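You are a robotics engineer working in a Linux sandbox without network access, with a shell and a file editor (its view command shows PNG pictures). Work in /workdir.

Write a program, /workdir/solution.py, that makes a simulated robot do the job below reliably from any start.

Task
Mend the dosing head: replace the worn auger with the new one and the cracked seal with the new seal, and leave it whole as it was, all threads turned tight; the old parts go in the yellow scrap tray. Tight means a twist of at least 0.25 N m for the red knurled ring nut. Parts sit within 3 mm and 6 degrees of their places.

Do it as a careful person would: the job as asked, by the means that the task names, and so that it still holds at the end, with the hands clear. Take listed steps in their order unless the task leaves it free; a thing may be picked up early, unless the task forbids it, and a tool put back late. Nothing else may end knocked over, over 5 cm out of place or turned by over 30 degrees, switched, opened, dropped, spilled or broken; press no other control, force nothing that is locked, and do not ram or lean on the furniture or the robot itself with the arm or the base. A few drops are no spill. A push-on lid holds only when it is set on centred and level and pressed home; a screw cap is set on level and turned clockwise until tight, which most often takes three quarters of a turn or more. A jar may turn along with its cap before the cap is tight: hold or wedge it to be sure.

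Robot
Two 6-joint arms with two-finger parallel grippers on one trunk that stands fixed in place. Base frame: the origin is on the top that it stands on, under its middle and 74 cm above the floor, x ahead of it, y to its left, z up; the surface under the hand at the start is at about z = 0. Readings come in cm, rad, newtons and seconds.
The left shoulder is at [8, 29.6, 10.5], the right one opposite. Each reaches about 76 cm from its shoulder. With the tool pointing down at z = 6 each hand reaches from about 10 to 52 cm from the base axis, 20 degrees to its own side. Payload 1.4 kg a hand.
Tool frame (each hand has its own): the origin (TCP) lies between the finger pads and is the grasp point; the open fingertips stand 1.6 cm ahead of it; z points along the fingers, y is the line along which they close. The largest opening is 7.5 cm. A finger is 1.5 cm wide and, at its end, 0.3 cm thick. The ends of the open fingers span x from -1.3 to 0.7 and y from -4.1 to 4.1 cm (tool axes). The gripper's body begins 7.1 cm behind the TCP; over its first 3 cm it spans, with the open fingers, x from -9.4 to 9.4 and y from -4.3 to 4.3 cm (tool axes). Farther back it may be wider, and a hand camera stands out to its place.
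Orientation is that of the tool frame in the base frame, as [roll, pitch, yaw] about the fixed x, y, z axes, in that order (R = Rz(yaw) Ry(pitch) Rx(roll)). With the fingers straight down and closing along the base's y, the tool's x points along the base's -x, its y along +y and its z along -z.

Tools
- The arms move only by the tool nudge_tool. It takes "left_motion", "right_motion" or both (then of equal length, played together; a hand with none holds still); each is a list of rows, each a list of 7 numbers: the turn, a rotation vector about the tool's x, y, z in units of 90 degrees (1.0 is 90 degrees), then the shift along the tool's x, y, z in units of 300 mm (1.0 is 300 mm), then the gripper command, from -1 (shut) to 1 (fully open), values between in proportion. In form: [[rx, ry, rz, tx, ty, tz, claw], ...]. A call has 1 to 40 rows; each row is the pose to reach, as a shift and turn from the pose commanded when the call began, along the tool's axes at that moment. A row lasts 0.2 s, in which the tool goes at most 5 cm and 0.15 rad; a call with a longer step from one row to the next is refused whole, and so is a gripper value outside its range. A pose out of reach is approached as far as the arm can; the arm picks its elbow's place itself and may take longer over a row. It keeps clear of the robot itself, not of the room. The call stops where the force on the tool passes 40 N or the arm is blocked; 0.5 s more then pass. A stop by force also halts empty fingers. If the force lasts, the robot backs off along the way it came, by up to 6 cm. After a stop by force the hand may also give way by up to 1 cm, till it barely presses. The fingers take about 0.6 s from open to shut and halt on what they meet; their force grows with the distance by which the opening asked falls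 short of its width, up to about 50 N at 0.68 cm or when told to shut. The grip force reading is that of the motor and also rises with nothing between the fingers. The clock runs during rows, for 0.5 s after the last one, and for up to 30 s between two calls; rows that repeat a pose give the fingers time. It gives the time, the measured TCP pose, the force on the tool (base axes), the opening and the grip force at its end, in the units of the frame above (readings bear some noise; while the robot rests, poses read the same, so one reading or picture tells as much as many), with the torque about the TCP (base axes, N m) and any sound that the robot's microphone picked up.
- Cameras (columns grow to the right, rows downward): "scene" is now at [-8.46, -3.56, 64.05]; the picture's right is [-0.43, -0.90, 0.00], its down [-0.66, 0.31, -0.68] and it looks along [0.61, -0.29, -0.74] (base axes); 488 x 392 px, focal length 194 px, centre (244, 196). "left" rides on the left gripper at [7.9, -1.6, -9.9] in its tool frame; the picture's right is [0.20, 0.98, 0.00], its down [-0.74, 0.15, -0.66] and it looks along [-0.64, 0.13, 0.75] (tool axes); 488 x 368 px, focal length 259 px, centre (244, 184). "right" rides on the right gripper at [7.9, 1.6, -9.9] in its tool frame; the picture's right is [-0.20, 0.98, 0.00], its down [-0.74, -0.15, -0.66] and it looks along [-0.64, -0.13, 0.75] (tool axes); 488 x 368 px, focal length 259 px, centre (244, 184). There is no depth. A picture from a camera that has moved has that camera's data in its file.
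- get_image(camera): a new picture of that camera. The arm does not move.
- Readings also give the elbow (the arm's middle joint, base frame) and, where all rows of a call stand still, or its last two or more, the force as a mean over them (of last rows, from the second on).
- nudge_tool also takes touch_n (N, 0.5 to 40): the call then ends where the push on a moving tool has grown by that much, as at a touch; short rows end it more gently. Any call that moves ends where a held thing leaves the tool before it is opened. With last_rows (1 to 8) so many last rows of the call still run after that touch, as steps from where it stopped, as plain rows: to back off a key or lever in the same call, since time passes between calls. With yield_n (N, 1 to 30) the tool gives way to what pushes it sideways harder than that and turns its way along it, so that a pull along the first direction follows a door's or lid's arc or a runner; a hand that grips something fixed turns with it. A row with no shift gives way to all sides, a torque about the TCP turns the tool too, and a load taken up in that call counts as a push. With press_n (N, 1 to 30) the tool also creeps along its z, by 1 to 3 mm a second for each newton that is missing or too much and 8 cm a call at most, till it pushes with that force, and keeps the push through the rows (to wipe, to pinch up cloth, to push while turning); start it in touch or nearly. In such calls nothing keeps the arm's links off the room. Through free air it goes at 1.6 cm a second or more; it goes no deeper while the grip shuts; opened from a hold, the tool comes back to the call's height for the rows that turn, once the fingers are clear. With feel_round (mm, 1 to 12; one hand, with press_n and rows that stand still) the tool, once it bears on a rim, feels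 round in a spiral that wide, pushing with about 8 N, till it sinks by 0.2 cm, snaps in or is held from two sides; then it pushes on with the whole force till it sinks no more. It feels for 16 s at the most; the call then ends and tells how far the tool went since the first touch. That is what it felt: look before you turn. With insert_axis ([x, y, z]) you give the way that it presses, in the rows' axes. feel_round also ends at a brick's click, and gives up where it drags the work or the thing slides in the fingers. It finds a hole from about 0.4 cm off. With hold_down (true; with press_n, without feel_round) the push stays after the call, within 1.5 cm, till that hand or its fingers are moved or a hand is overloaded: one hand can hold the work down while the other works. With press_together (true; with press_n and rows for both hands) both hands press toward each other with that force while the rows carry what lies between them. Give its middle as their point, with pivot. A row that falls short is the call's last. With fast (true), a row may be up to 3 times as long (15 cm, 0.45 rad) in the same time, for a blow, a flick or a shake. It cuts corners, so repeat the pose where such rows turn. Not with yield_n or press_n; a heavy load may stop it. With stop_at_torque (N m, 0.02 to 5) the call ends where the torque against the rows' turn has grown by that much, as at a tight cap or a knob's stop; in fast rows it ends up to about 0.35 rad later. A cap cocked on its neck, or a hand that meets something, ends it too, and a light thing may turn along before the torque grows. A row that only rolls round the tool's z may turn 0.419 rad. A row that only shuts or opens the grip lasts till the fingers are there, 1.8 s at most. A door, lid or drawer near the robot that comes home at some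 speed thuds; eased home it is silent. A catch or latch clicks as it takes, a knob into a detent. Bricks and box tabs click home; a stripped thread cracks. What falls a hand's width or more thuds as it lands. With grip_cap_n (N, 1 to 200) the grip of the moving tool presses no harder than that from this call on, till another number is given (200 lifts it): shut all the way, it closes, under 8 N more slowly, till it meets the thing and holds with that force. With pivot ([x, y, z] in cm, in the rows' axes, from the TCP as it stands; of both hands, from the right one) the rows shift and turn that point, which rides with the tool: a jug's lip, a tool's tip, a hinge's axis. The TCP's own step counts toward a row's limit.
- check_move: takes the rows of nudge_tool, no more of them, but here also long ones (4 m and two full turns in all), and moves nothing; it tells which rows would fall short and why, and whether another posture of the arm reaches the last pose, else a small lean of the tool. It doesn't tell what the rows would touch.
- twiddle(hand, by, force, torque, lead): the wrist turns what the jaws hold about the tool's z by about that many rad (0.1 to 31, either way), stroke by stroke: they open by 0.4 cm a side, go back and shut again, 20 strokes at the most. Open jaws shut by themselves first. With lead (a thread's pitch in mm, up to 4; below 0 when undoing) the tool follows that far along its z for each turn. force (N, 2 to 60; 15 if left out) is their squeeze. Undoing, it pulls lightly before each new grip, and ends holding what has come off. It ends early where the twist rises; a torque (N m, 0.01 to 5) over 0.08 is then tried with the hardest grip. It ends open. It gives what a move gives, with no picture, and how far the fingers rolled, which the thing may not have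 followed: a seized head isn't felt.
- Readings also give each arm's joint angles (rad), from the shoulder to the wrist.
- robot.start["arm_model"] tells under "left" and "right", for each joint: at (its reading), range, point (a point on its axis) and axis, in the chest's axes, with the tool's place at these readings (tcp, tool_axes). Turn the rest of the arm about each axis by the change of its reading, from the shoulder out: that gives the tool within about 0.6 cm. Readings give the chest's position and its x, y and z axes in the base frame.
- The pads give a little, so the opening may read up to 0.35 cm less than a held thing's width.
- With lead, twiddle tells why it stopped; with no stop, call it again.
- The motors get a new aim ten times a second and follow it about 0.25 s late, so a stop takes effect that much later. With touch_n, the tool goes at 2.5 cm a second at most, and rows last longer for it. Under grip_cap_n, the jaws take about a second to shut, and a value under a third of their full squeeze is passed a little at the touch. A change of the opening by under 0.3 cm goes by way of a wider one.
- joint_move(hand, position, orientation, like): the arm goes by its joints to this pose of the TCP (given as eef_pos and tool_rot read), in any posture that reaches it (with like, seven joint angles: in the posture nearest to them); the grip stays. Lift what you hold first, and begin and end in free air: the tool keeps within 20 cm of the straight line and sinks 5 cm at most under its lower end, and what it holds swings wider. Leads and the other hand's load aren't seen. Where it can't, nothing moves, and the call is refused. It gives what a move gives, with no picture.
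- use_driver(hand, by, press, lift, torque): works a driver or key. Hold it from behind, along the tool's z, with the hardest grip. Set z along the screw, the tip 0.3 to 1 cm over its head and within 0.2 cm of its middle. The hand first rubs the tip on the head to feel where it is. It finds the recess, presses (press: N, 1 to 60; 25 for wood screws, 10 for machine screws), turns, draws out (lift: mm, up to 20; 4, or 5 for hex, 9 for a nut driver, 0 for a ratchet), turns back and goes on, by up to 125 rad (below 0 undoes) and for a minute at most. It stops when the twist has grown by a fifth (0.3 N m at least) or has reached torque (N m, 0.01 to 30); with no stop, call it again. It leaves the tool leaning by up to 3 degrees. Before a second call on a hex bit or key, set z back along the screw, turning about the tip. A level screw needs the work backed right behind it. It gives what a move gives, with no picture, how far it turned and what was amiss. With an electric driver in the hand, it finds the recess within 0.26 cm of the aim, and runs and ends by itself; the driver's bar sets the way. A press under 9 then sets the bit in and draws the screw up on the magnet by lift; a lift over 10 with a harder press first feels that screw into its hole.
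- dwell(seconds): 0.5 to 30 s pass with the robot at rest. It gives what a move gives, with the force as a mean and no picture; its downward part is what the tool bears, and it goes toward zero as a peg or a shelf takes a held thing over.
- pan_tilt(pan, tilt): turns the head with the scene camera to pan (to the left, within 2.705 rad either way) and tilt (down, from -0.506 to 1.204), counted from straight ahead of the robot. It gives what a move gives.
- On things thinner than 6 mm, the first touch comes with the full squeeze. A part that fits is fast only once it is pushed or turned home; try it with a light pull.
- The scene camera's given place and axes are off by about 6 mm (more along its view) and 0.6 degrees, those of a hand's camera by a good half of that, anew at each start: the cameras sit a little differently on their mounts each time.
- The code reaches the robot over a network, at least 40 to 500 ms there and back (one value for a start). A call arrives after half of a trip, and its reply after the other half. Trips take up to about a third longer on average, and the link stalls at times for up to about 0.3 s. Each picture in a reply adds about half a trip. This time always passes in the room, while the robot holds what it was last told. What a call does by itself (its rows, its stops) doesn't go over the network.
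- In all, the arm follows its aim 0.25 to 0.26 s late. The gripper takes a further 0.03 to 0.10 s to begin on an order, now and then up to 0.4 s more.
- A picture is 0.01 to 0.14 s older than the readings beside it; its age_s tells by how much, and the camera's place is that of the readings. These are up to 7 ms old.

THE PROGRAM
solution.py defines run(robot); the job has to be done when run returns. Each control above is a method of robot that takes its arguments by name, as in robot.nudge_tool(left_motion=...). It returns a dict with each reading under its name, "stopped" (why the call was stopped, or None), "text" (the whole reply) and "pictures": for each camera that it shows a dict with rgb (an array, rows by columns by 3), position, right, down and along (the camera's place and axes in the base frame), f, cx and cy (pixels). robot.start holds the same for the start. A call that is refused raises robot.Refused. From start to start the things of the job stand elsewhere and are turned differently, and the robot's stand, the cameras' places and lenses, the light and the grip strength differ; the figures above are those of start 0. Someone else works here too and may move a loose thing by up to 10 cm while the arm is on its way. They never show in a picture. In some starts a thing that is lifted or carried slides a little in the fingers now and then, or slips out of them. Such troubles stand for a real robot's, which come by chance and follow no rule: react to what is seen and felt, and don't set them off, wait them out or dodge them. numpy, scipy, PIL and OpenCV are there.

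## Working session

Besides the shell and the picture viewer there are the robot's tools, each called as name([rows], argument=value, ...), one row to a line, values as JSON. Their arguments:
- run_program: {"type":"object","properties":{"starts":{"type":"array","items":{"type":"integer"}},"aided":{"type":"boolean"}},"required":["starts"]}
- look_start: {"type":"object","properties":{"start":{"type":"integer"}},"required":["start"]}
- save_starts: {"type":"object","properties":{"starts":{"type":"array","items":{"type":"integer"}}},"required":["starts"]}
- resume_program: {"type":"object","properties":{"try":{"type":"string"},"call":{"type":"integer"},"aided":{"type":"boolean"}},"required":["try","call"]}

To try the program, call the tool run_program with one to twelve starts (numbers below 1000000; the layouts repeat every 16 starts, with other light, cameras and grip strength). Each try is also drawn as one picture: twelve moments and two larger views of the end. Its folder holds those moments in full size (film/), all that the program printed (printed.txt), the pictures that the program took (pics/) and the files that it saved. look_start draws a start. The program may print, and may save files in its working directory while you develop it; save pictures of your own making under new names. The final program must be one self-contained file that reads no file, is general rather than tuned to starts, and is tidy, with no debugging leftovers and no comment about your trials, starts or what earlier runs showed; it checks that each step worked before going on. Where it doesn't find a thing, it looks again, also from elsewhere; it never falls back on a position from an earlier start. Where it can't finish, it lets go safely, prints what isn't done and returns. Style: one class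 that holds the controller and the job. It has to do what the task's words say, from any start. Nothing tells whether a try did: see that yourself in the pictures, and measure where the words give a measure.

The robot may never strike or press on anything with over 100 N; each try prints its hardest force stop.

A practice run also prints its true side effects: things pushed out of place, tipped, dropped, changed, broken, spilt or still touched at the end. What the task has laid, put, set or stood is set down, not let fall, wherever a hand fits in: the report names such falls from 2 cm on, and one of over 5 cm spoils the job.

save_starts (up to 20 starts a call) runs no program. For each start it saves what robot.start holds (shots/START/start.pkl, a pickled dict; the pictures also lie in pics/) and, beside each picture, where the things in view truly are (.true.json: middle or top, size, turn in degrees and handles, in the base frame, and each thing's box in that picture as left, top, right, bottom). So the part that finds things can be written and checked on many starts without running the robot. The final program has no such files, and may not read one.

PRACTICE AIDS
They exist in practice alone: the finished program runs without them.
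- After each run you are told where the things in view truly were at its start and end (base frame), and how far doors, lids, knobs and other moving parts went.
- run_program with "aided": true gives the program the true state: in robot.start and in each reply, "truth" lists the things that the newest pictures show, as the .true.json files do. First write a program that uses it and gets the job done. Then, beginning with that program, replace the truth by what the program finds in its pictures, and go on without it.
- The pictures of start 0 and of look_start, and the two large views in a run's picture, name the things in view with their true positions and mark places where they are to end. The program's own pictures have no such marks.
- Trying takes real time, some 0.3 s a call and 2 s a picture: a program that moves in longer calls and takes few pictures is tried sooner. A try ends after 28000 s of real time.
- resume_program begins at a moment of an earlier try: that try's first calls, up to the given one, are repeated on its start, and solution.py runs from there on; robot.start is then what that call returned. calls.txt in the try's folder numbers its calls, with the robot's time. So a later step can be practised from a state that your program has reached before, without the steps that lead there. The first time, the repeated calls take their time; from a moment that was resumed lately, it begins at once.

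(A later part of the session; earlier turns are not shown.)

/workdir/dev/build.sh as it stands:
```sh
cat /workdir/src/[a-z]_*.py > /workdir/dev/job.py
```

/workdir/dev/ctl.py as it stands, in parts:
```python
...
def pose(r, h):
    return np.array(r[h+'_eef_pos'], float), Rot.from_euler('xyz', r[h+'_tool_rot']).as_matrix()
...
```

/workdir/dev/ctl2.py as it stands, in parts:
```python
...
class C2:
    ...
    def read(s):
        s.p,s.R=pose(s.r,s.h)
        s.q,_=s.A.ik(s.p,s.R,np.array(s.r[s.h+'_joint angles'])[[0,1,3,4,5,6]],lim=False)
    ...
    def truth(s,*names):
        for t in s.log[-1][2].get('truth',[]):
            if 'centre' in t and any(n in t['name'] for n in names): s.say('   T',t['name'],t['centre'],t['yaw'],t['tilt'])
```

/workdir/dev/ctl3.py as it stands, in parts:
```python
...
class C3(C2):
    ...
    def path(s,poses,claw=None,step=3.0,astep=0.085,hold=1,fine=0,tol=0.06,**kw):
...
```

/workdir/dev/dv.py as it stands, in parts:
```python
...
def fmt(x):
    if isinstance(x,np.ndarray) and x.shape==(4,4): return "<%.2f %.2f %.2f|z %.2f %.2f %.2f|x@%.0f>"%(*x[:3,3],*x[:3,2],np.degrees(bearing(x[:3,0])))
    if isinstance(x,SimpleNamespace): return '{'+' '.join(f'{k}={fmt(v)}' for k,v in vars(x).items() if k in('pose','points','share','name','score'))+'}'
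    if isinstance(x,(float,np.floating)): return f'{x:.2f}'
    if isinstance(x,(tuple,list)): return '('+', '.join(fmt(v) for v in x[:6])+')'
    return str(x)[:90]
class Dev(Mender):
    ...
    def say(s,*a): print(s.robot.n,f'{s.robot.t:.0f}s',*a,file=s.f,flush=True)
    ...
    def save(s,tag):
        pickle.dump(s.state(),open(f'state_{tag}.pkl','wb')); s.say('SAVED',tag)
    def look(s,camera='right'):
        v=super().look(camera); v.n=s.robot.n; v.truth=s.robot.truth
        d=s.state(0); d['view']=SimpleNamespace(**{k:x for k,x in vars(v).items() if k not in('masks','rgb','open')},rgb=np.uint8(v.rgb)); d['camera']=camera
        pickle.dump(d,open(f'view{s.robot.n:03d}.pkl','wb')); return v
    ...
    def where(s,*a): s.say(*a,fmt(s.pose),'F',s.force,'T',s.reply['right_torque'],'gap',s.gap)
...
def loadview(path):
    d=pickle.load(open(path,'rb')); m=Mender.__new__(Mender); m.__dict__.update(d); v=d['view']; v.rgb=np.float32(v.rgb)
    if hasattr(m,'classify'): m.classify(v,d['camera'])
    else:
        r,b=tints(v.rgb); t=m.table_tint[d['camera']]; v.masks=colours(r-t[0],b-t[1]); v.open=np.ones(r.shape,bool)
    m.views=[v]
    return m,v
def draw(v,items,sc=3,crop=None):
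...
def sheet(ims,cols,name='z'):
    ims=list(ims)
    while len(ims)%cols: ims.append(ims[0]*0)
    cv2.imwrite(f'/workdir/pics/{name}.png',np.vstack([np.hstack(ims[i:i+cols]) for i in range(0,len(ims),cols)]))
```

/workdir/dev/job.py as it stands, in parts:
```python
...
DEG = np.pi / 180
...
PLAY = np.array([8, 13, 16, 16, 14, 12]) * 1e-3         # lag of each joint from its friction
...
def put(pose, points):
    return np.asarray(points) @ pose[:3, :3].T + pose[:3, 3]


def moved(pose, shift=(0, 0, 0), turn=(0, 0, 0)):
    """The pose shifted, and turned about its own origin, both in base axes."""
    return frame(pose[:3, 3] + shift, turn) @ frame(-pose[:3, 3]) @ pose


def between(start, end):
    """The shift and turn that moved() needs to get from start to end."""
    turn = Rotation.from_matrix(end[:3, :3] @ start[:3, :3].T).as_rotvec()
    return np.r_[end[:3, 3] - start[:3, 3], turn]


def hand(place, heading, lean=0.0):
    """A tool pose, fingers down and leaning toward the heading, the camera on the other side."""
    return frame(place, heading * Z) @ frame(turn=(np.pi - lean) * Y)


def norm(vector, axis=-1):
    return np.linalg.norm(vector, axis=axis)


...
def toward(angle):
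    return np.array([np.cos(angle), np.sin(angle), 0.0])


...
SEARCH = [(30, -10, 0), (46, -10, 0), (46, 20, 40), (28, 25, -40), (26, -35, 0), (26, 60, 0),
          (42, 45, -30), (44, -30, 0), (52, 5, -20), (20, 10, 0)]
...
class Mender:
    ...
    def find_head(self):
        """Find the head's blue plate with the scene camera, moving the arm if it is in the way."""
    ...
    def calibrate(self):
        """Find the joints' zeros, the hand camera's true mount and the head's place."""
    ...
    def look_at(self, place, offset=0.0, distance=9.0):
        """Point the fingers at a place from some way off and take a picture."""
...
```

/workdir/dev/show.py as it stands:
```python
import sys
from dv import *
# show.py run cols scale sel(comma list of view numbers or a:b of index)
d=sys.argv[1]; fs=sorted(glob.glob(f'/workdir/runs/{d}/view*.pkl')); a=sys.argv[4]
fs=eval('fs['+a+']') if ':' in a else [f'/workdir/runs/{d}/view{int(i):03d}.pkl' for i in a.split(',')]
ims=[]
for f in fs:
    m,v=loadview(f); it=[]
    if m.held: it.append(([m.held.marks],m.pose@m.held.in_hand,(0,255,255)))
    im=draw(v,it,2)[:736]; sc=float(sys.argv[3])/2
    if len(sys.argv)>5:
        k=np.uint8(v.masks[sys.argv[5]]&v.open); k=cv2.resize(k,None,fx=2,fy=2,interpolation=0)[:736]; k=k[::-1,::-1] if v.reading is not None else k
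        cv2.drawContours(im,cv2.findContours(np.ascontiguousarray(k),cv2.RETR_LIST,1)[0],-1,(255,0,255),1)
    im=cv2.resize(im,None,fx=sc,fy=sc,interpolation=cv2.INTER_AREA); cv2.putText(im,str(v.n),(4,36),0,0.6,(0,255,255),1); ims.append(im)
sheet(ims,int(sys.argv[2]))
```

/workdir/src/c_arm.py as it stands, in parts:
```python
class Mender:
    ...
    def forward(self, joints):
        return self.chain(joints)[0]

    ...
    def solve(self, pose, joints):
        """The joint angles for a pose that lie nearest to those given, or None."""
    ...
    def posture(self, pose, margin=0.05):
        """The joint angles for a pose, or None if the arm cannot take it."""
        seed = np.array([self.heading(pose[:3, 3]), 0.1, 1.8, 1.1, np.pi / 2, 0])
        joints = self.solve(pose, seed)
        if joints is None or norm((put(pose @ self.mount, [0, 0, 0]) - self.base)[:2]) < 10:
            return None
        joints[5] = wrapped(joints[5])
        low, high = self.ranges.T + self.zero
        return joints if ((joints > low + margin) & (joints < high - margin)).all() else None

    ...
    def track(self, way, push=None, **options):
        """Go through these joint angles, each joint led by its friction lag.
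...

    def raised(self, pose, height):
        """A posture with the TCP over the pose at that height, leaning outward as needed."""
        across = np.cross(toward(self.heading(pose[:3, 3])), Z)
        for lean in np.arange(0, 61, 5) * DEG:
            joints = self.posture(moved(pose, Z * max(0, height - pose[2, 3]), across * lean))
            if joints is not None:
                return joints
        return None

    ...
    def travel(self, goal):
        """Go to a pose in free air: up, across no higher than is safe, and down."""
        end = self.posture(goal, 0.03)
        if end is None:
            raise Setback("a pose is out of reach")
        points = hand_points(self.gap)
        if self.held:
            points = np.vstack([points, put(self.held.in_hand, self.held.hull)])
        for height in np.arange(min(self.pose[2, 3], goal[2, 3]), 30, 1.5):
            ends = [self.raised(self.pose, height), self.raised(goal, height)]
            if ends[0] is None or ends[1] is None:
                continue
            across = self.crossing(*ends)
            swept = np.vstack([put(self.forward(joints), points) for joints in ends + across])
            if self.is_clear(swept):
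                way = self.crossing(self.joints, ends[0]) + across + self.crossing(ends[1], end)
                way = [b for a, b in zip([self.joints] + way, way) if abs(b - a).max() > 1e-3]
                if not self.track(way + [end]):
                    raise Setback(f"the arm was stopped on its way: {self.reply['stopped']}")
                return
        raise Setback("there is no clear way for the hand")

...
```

run_program(starts=[16,17,18,19,20,21,22,23], aided=true)

```text
start 16: the program ran to its end; ended at 58 s after 29 calls; force stops 0; side effects: none; picture: runs/026_start16/film.png
truly, at the start (base frame, cm): new seal middle [29.8, -34.7, 0.4], turned -44.0 degrees; dosing tube middle [40.7, -27.2, 10.4], turned -45.0 degrees; new auger middle [60.9, -37.2, 0.9], turned 84.0 degrees; red knurled ring nut middle [40.7, -27.2, 6.1], turned -45.0 degrees; yellow scrap tray top [25.8, -11.7, 0.4], turned -45.0 degrees; nail brush middle [46.0, 21.9, 1.7], turned -53.0 degrees; torch middle [33.2, 31.8, 2.2], turned -31.0 degrees; yellow scrap tray middle [25.8, -11.7, 1.8], turned -45.0 degrees; auger holder middle [52.8, -35.2, 1.3], turned -27.0 degrees
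truly, at the end (base frame, cm): new seal middle [29.8, -34.7, 0.4], turned -44.0 degrees; dosing tube middle [40.7, -27.2, 10.4], turned -45.0 degrees; new auger middle [60.9, -37.2, 0.9], turned 84.0 degrees; red knurled ring nut middle [40.7, -27.2, 6.1], turned -45.0 degrees; yellow scrap tray top [25.8, -11.7, 0.4], turned -45.0 degrees; auger holder middle [52.8, -35.2, 1.3], turned -27.0 degrees; nail brush middle [46.0, 21.9, 1.7], turned -53.0 degrees; torch middle [33.2, 31.8, 2.2], turned -31.0 degrees; leaflet middle [63.6, -16.9, 13.3], turned -52.0 degrees; yellow scrap tray middle [25.8, -11.7, 1.8], turned -45.0 degrees; small enamel tin middle [94.0, -29.0, 3.6], turned -45.0 degrees; hex key set middle [96.2, -45.3, 1.4], turned 5.0 degrees

start 17: the program ran to its end; ended at 6 s after 4 calls; force stops 0; side effects: none; picture: runs/026_start17/film.png
truly, at the start (base frame, cm): new seal middle [53.7, -20.7, 0.4], turned 38.0 degrees; dosing tube middle [33.6, -20.2, 10.4], turned -45.0 degrees; new auger middle [39.4, -30.9, 1.0], turned -164.0 degrees; red knurled ring nut middle [33.6, -20.2, 6.1], turned -45.0 degrees; worn auger middle [33.6, -20.2, 9.5], turned -45.0 degrees; yellow scrap tray top [18.7, -4.6, 0.4], turned -45.0 degrees; nail brush middle [38.9, 29.0, 1.7], turned -53.0 degrees; auger holder middle [49.5, -28.3, 1.3], turned -45.0 degrees; torch middle [26.2, 38.9, 2.2], turned -31.0 degrees; leaflet middle [59.4, -4.1, 13.3], turned -41.0 degrees; yellow scrap tray middle [18.7, -4.6, 1.8], turned -45.0 degrees
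truly, at the end (base frame, cm): new seal middle [53.7, -20.7, 0.4], turned 38.0 degrees; dosing tube middle [33.6, -20.2, 10.4], turned -45.0 degrees; new auger middle [39.4, -30.9, 1.0], turned -164.0 degrees; red knurled ring nut middle [33.6, -20.2, 6.1], turned -45.0 degrees; yellow scrap tray top [18.7, -4.6, 0.4], turned -45.0 degrees; nail brush middle [38.9, 29.0, 1.7], turned -53.0 degrees; torch middle [26.2, 38.9, 2.2], turned -31.0 degrees; yellow scrap tray middle [18.7, -4.6, 1.8], turned -45.0 degrees; auger holder middle [49.5, -28.3, 1.3], turned -45.0 degrees; leaflet middle [59.4, -4.1, 13.3], turned -41.0 degrees

start 18: the program ran to its end; ended at 56 s after 29 calls; force stops 0; side effects: none; picture: runs/026_start18/film.png
truly, at the start (base frame, cm): new seal middle [34.7, -40.7, 0.4], turned 63.0 degrees; dosing tube middle [33.6, -20.2, 10.4], turned -45.0 degrees; new auger middle [30.3, -31.7, 1.0], turned -52.0 degrees; red knurled ring nut middle [33.6, -20.2, 6.1], turned -45.0 degrees; yellow scrap tray top [18.7, -4.6, 0.4], turned -45.0 degrees; nail brush middle [38.9, 29.0, 1.7], turned -53.0 degrees; auger holder middle [49.5, -28.3, 1.3], turned -45.0 degrees; torch middle [26.2, 38.9, 2.2], turned -31.0 degrees; leaflet middle [58.4, -8.5, 13.3], turned -29.0 degrees; yellow scrap tray middle [18.7, -4.6, 1.8], turned -45.0 degrees
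truly, at the end (base frame, cm): new seal middle [34.7, -40.7, 0.4], turned 63.0 degrees; dosing tube middle [33.6, -20.2, 10.4], turned -45.0 degrees; new auger middle [30.3, -31.7, 1.0], turned -52.0 degrees; red knurled ring nut middle [33.6, -20.2, 6.1], turned -45.0 degrees; yellow scrap tray top [18.7, -4.6, 0.4], turned -45.0 degrees; nail brush middle [38.9, 29.0, 1.7], turned -53.0 degrees; auger holder middle [49.5, -28.3, 1.3], turned -45.0 degrees; torch middle [26.2, 38.9, 2.2], turned -31.0 degrees; yellow scrap tray middle [18.7, -4.6, 1.8], turned -45.0 degrees; leaflet middle [58.4, -8.5, 13.3], turned -29.0 degrees

start 19: the program ran to its end; ended at 61 s after 29 calls; force stops 0; side effects: none; picture: runs/026_start19/film.png
truly, at the start (base frame, cm): new seal middle [25.7, -36.6, 0.4], turned 88.0 degrees; dosing tube middle [33.6, -20.2, 10.4], turned -45.0 degrees; new auger middle [48.2, -16.1, 1.0], turned -97.0 degrees; red knurled ring nut middle [33.6, -20.2, 6.1], turned -45.0 degrees; yellow scrap tray top [18.7, -4.6, 0.4], turned -45.0 degrees; auger holder middle [49.5, -28.3, 1.3], turned -45.0 degrees; nail brush middle [38.9, 29.0, 1.7], turned -53.0 degrees; torch middle [26.2, 38.9, 2.2], turned -31.0 degrees; yellow scrap tray middle [18.7, -4.6, 1.8], turned -45.0 degrees; leaflet middle [56.2, 0.2, 13.3], turned -50.0 degrees
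truly, at the end (base frame, cm): dosing tube middle [33.6, -20.2, 10.4], turned -45.0 degrees; new auger middle [48.2, -16.1, 1.0], turned -97.0 degrees; red knurled ring nut middle [33.6, -20.2, 6.1], turned -45.0 degrees; yellow scrap tray top [18.7, -4.6, 0.4], turned -45.0 degrees; auger holder middle [49.5, -28.3, 1.3], turned -45.0 degrees; nail brush middle [38.9, 29.0, 1.7], turned -53.0 degrees; torch middle [26.2, 38.9, 2.2], turned -31.0 degrees; leaflet middle [56.2, 0.2, 13.3], turned -50.0 degrees; yellow scrap tray middle [18.7, -4.6, 1.8], turned -45.0 degrees

start 20: the program ran to its end; ended at 58 s after 29 calls; force stops 0; side effects: none; picture: runs/026_start20/film.png
truly, at the start (base frame, cm): new seal middle [38.4, -37.8, 0.4], turned -51.0 degrees; dosing tube middle [33.6, -20.2, 10.4], turned -45.0 degrees; new auger middle [59.4, -31.7, 1.0], turned -68.0 degrees; red knurled ring nut middle [33.6, -20.2, 6.1], turned -45.0 degrees; yellow scrap tray top [18.7, -4.6, 0.4], turned -45.0 degrees; nail brush middle [38.9, 29.0, 1.7], turned -53.0 degrees; auger holder middle [50.7, -30.0, 1.3], turned -68.0 degrees; torch middle [26.2, 38.9, 2.2], turned -31.0 degrees; leaflet middle [57.3, -6.4, 13.3], turned -33.0 degrees; yellow scrap tray middle [18.7, -4.6, 1.8], turned -45.0 degrees
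truly, at the end (base frame, cm): new seal middle [38.4, -37.8, 0.4], turned -51.0 degrees; dosing tube middle [33.6, -20.2, 10.4], turned -45.0 degrees; new auger middle [59.4, -31.7, 1.0], turned -68.0 degrees; red knurled ring nut middle [33.6, -20.2, 6.1], turned -45.0 degrees; yellow scrap tray top [18.7, -4.6, 0.4], turned -45.0 degrees; auger holder middle [50.7, -30.0, 1.3], turned -68.0 degrees; nail brush middle [38.9, 29.0, 1.7], turned -53.0 degrees; torch middle [26.2, 38.9, 2.2], turned -31.0 degrees; leaflet middle [57.3, -6.4, 13.3], turned -33.0 degrees; hex key set middle [89.1, -38.2, 1.4], turned 5.0 degrees; small enamel tin middle [87.0, -21.9, 3.6], turned -45.0 degrees; yellow scrap tray middle [18.7, -4.6, 1.8], turned -45.0 degrees; penetrating oil can middle [95.5, -29.0, 8.1], turned -15.0 degrees; lid middle [95.5, -29.0, 15.3], turned -15.0 degrees

start 21: the program ran to its end; ended at 59 s after 29 calls; force stops 0; side effects: none; picture: runs/026_start21/film.png
truly, at the start (base frame, cm): new seal middle [42.3, -16.1, 0.4], turned 66.0 degrees; dosing tube middle [33.6, -20.2, 10.4], turned -45.0 degrees; new auger middle [53.9, -36.9, 1.0], turned 121.0 degrees; red knurled ring nut middle [33.6, -20.2, 6.1], turned -45.0 degrees; yellow scrap tray top [18.7, -4.6, 0.4], turned -45.0 degrees; nail brush middle [38.9, 29.0, 1.7], turned -53.0 degrees; auger holder middle [49.8, -28.9, 1.3], turned -8.0 degrees; torch middle [26.2, 38.9, 2.2], turned -31.0 degrees; leaflet middle [56.3, -3.2, 13.3], turned -53.0 degrees; yellow scrap tray middle [18.7, -4.6, 1.8], turned -45.0 degrees
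truly, at the end (base frame, cm): new seal middle [42.3, -16.1, 0.4], turned 66.0 degrees; dosing tube middle [33.6, -20.2, 10.4], turned -45.0 degrees; new auger middle [53.9, -36.9, 1.0], turned 121.0 degrees; red knurled ring nut middle [33.6, -20.2, 6.1], turned -45.0 degrees; yellow scrap tray top [18.7, -4.6, 0.4], turned -45.0 degrees; auger holder middle [49.8, -28.9, 1.3], turned -8.0 degrees; nail brush middle [38.9, 29.0, 1.7], turned -53.0 degrees; torch middle [26.2, 38.9, 2.2], turned -31.0 degrees; leaflet middle [56.3, -3.2, 13.3], turned -53.0 degrees; yellow scrap tray middle [18.7, -4.6, 1.8], turned -45.0 degrees; hex key set middle [89.1, -38.2, 1.4], turned 5.0 degrees; small enamel tin middle [87.0, -21.9, 3.6], turned -45.0 degrees; penetrating oil can middle [95.5, -29.0, 8.1], turned -15.0 degrees; lid middle [95.5, -29.0, 15.3], turned -15.0 degrees

start 22: the program ran to its end; ended at 66 s after 29 calls; force stops 0; side effects: none; picture: runs/026_start22/film.png
truly, at the start (base frame, cm): new seal middle [43.0, -33.9, 0.4], turned 50.0 degrees; dosing tube middle [33.6, -20.2, 10.4], turned -45.0 degrees; new auger middle [42.4, -41.2, 1.0], turned 128.0 degrees; red knurled ring nut middle [33.6, -20.2, 6.1], turned -45.0 degrees; yellow scrap tray top [18.7, -4.6, 0.4], turned -45.0 degrees; nail brush middle [38.9, 29.0, 1.7], turned -53.0 degrees; auger holder middle [49.5, -28.3, 1.3], turned -45.0 degrees; torch middle [26.2, 38.9, 2.2], turned -31.0 degrees; leaflet middle [54.6, -7.1, 13.3], turned -35.0 degrees; yellow scrap tray middle [18.7, -4.6, 1.8], turned -45.0 degrees
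truly, at the end (base frame, cm): new seal middle [43.0, -33.9, 0.4], turned 50.0 degrees; dosing tube middle [33.6, -20.2, 10.4], turned -45.0 degrees; new auger middle [42.4, -41.2, 1.0], turned 128.0 degrees; red knurled ring nut middle [33.6, -20.2, 6.1], turned -45.0 degrees; yellow scrap tray top [18.7, -4.6, 0.4], turned -45.0 degrees; nail brush middle [38.9, 29.0, 1.7], turned -53.0 degrees; auger holder middle [49.5, -28.3, 1.3], turned -45.0 degrees; torch middle [26.2, 38.9, 2.2], turned -31.0 degrees; leaflet middle [54.6, -7.1, 13.3], turned -35.0 degrees; yellow scrap tray middle [18.7, -4.6, 1.8], turned -45.0 degrees

start 23: the program ran to its end; ended at 54 s after 29 calls; force stops 0; side effects: none; picture: runs/026_start23/film.png
truly, at the start (base frame, cm): new seal middle [44.6, -15.1, 0.4], turned 55.0 degrees; dosing tube middle [33.6, -20.2, 10.4], turned -45.0 degrees; new auger middle [39.9, -42.6, 1.0], turned 118.0 degrees; red knurled ring nut middle [33.6, -20.2, 6.1], turned -45.0 degrees; yellow scrap tray top [18.7, -4.6, 0.4], turned -45.0 degrees; nail brush middle [38.9, 29.0, 1.7], turned -53.0 degrees; auger holder middle [49.5, -28.3, 1.3], turned -45.0 degrees; torch middle [26.2, 38.9, 2.2], turned -31.0 degrees; leaflet middle [54.9, -2.8, 13.3], turned -44.0 degrees; yellow scrap tray middle [18.7, -4.6, 1.8], turned -45.0 degrees
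truly, at the end (base frame, cm): new seal middle [44.6, -15.1, 0.4], turned 55.0 degrees; dosing tube middle [33.6, -20.2, 10.4], turned -45.0 degrees; new auger middle [39.9, -42.6, 1.0], turned 118.0 degrees; red knurled ring nut middle [33.6, -20.2, 6.1], turned -45.0 degrees; yellow scrap tray top [18.7, -4.6, 0.4], turned -45.0 degrees; nail brush middle [38.9, 29.0, 1.7], turned -53.0 degrees; auger holder middle [49.5, -28.3, 1.3], turned -45.0 degrees; torch middle [26.2, 38.9, 2.2], turned -31.0 degrees; leaflet middle [54.9, -2.8, 13.3], turned -44.0 degrees; yellow scrap tray middle [18.7, -4.6, 1.8], turned -45.0 degrees
```

```bash
cd /workdir; for d in runs/026_*; do echo $d; cat $d/dev.txt | cut -c1-200; done; cat runs/026_start17/moves.txt
```

```text
runs/026_start16
15 27s head <39.81 -27.16 0.00|z 0.00 0.00 1.00|x@-45>
15 27s SAVED cal
25 49s auger [ 60.9 -37.2   0.9]
27 53s seen 0
29 57s seen 50
runs/026_start17
3 4s Traceback (most recent call last):
  File "solution.py", line 8, in run
    m.find_head(); m.calibrate(); m.say('head',fmt(m.head)); m.save('cal')
                   ~~~~~~~~~~~^^
  File "/workdir/dev/job.py", line 606, in calibrate
    self.travel(self.forward(self.raised(hand(place, heading, lean * DEG), height)))
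    ~~~~~~~~~~~^^^^^^^^^^^^^^^^^^^^^^^^^^^^^^^^^^^^^^^^^^^^^^^^^^^^^^^^^^^^^^^^^^^^^
  File "/workdir/dev/job.py", line 514, in travel
    raise Setback("there is no clear way for the hand")
job.Setback: there is no clear way for the hand

runs/026_start18
15 26s head <32.93 -20.19 0.00|z 0.00 0.00 1.00|x@-45>
15 26s SAVED cal
25 49s auger [ 30.3 -31.7   1. ]
27 52s seen 0
29 56s seen 50
runs/026_start19
15 28s head <34.06 -20.10 0.00|z 0.00 0.00 1.00|x@-44>
15 28s SAVED cal
25 52s auger [ 48.2 -16.1   1. ]
27 56s seen 0
29 60s seen 50
runs/026_start20
15 26s head <32.49 -20.56 0.00|z 0.00 0.00 1.00|x@-45>
15 26s SAVED cal
25 50s auger [ 59.4 -31.7   1. ]
27 54s seen 0
29 58s seen 50
runs/026_start21
15 27s head <32.60 -20.43 0.00|z 0.00 0.00 1.00|x@-45>
15 27s SAVED cal
25 52s auger [ 53.9 -36.9   1. ]
27 55s seen 0
29 59s seen 50
runs/026_start22
15 31s head <34.85 -20.13 0.00|z 0.00 0.00 1.00|x@-44>
15 31s SAVED cal
25 58s auger [ 42.4 -41.2   1. ]
27 61s seen 0
29 66s seen 50
runs/026_start23
15 25s head <33.72 -20.01 0.00|z 0.00 0.00 1.00|x@-44>
15 25s SAVED cal
25 47s auger [ 39.9 -42.6   1. ]
27 50s seen 0
29 54s seen 50
2 nudge_tool 4s [24.42, -23.37, 15.86] [-3.136, 0.138, -2.784] F [1.28, 0.42, 1.65] T [0.03, 0.03, 0.01] gap 7.48 0.0 
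```

View /workdir/runs/026_start17/film.png

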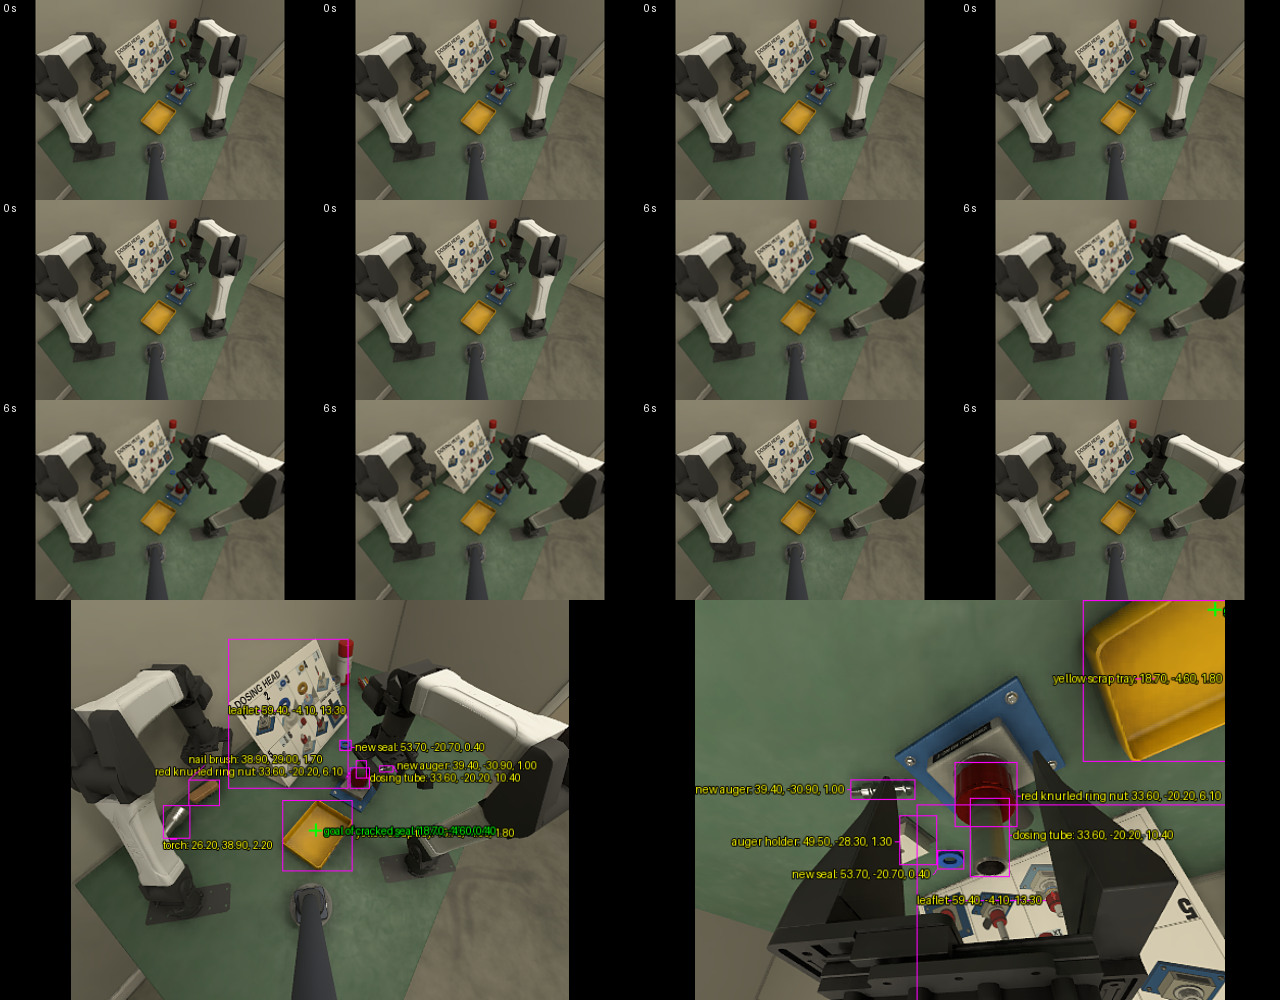

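```bash
cd /workdir/dev; cat > a2.py <<'E'
from dv import *
m,v=loadview('/workdir/runs/026_start17/view003.pkl'); print(m.head,m.posts,m.pose,m.zero)
m1,v1=loadview('/workdir/runs/026_start17/view004.pkl'); print(m1.head,m1.posts,m1.pose,m1.zero)
E
python a2.py; python show.py 026_start17 2 1.5 3,4 red
```

```text
[[ -0.71  -0.71   0.    31.77]
 [  0.71  -0.71   0.   -20.5 ]
 [  0.     0.     1.     0.  ]
 [  0.     0.     0.     1.  ]] {'head': (array([ 31.77, -20.5 ,   0.  ]), 3.2, 14.0)} [[ -0.93  -0.35   0.13  24.43]
 [ -0.35   0.94   0.04 -23.36]
 [ -0.14  -0.    -0.99  15.84]
 [  0.     0.     0.     1.  ]] [0. 0. 0. 0. 0. 0.]
[[ -0.71  -0.71   0.    32.49]
 [  0.71  -0.71   0.   -20.38]
 [  0.     0.     1.     0.  ]
 [  0.     0.     0.     1.  ]] {'head': (array([ 32.49, -20.38,   0.  ]), 3.2, 14.0)} [[ -0.93  -0.36   0.06  22.54]
 [ -0.36   0.93   0.   -24.35]
 [ -0.06  -0.02  -1.    16.19]
 [  0.     0.     0.     1.  ]] [ 0.   -0.   -0.    0.09  0.01 -0.01]
```

```bash
cd /workdir/dev; cat > a3.py <<'E'
from dv import *
ims=[]
for d in sorted(glob.glob('/workdir/runs/026_*')):
    for n in (27,29):
        if not os.path.exists(f'{d}/view{n:03d}.pkl'): continue
        m,v=loadview(f'{d}/view{n:03d}.pkl'); c=np.array(v.truth['new auger']['centre']) if 'new auger' in v.truth else m.pose[:3,3]
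        ims.append(draw(v,[],3,(c,65)))
sheet(ims,4)
E
python a3.py
```

```text
(no output)
```

View /workdir/pics/z.png

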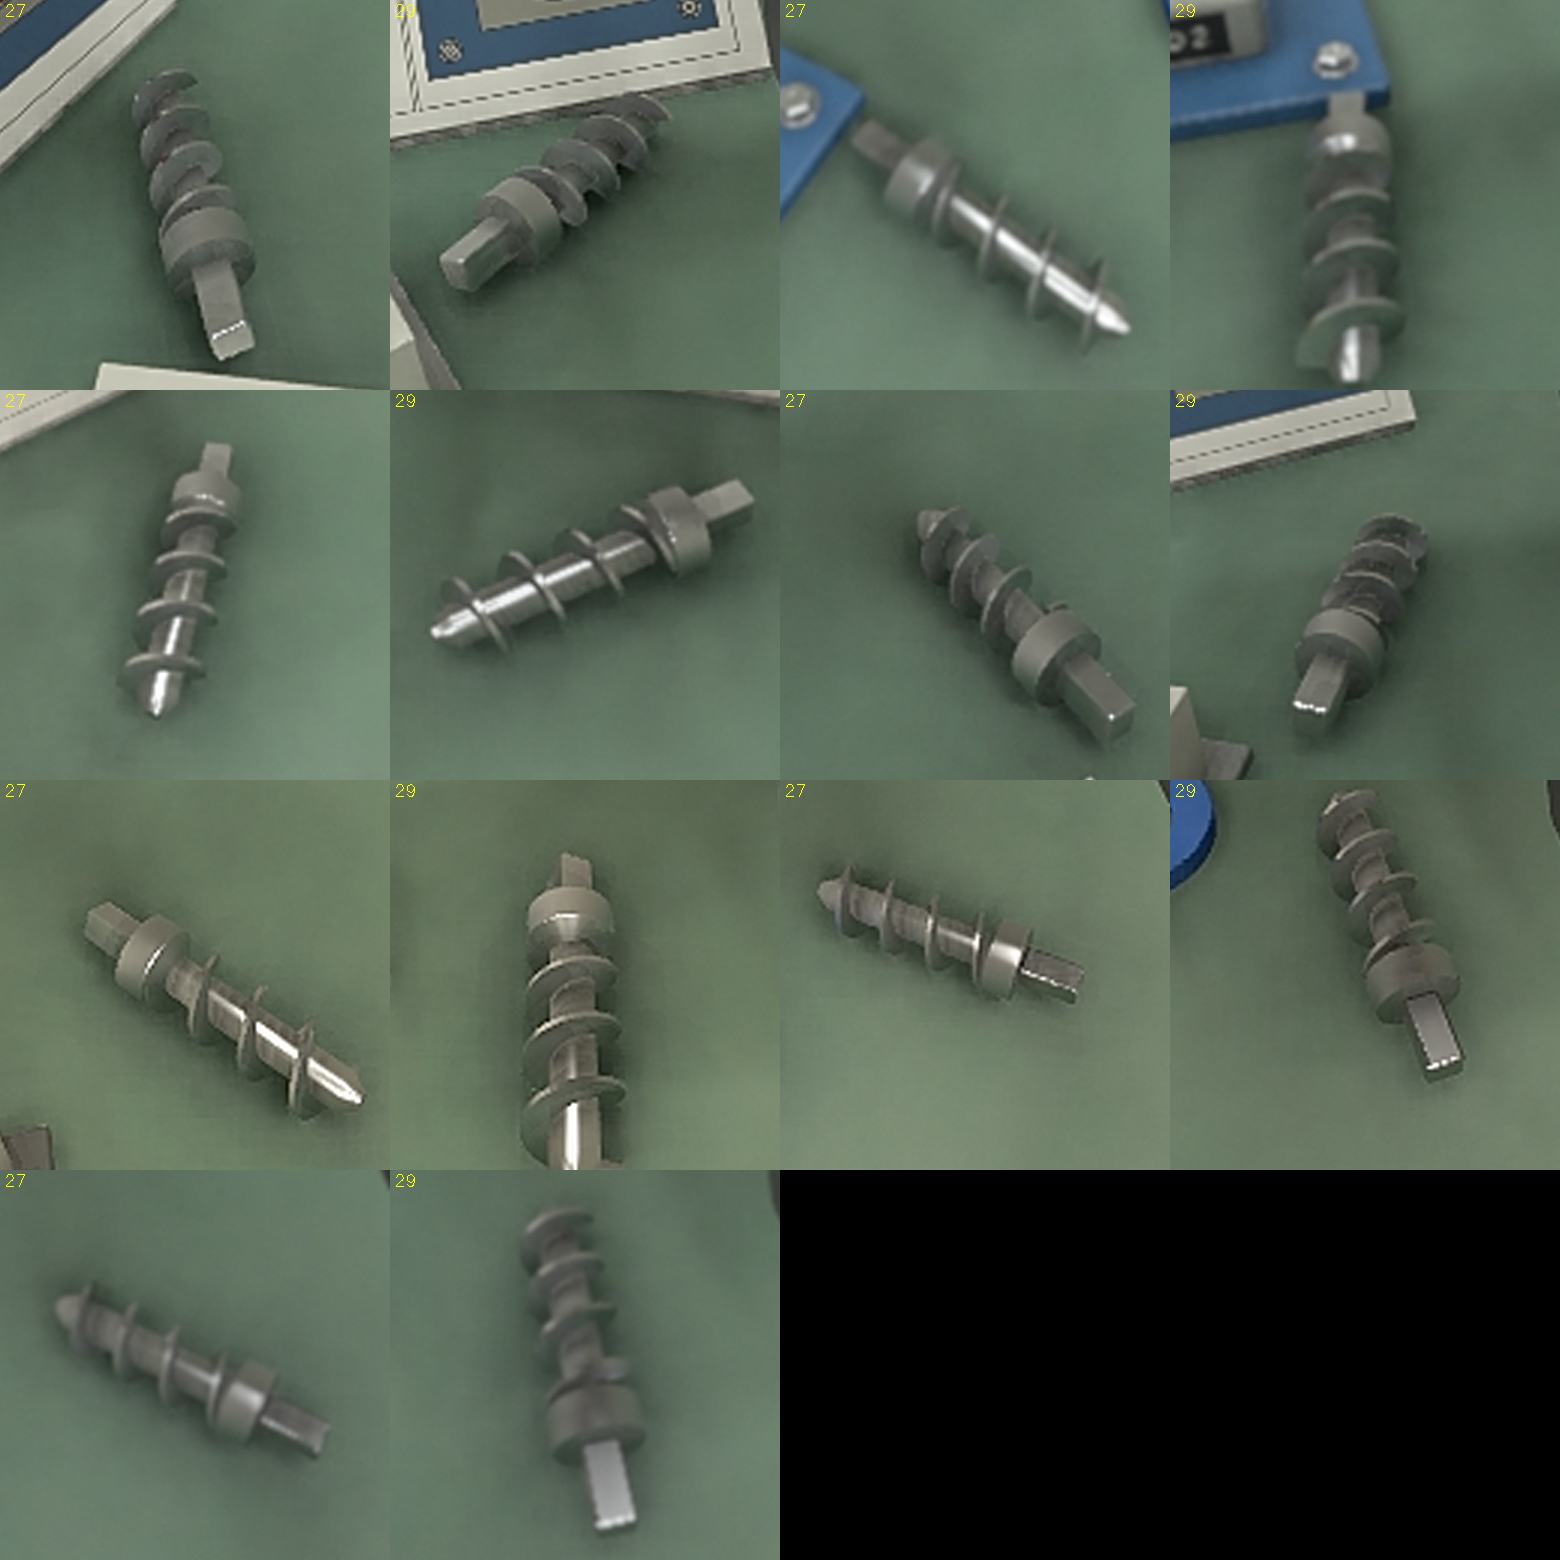

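```bash
cd /workdir; python - <<'E'
import re
p='src/c_arm.py'; s=open(p).read()
s=s.replace('''        if joints is None or norm((put(pose @ self.mount, [0, 0, 0]) - self.base)[:2]) < 10:
            return None
''','''        if joints is None:
            return None
        camera = (self.forward(joints - self.zero) @ self.mount)[:3, 3]
        if norm((camera - self.base)[:2]) < 9.5 + 10 * margin:
            return None
''')
s=s.replace("joints = self.posture(moved(pose, Z * max(0, height - pose[2, 3]), across * lean))",
"joints = self.posture(moved(pose, Z * max(0, height - pose[2, 3]), across * lean), margin)")
s=s.replace("def raised(self, pose, height):","def raised(self, pose, height, margin=0.05):")
s=s.replace("ends = [self.raised(self.pose, height), self.raised(goal, height)]","ends = [self.raised(self.pose, height, 0), self.raised(goal, height, 0.02)]")
open(p,'w').write(s)
E
sh dev/build.sh
cat > solution.py <<'E'
import sys, traceback; sys.path.insert(0, '/workdir/dev')
from dv import *
class D(Dev):
    def runup(s,goal,shares):
        want=s.solve(goal,s.joints); sense=np.where(s.solve(moved(goal,-Z),want)>want-0.002,1,-1); aim=want.copy()
        for k in range(4):
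            s.lead=np.clip(s.lead,-PLAY,PLAY)
            s.track([aim-sense*a for a in shares])
            s.say('  ',k,between(goal,s.pose)*[10,10,10,57,57,57],(s.joints-want)*1000)
            aim=aim-(s.joints-want)
def run(robot):
    m=D(robot)
    try:
        m.find_head(); m.calibrate(); m.say('head',fmt(m.head)); m.save('cal')
        c=None
        for reach, heading, offset in SEARCH[:5]:
            try: m.look_at(m.base + reach * toward(heading * DEG), offset * DEG, 17)
            except Setback as e: m.say('search',reach,heading,e)
        for v in m.views:
            if 'new auger' in v.truth: c=np.array(v.truth['new auger']['centre'])
        m.say('auger',c)
        for off,dist in((0,9),(50,6)):
            try: m.look_at(c,off*DEG,dist); m.say('seen',off)
            except Setback as e: m.say(off,e)
        for lean,z,shares in((60,13.8,(.03,.03,.015,0)),(60,13.8,(.025,.025,.018,.012,.006,0)),(0,9,(.03,.03,.015,0))):
            p=m.base+29*toward(-15*DEG)+Z*z
            goal=hand(p,-15*DEG,lean*DEG); m.travel(moved(goal,Z*2)); m.say('goal',lean,shares); m.runup(goal,shares)
    except Exception:
        m.say(traceback.format_exc()[-700:]); m.look()
E
```

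```text
(no output)
```

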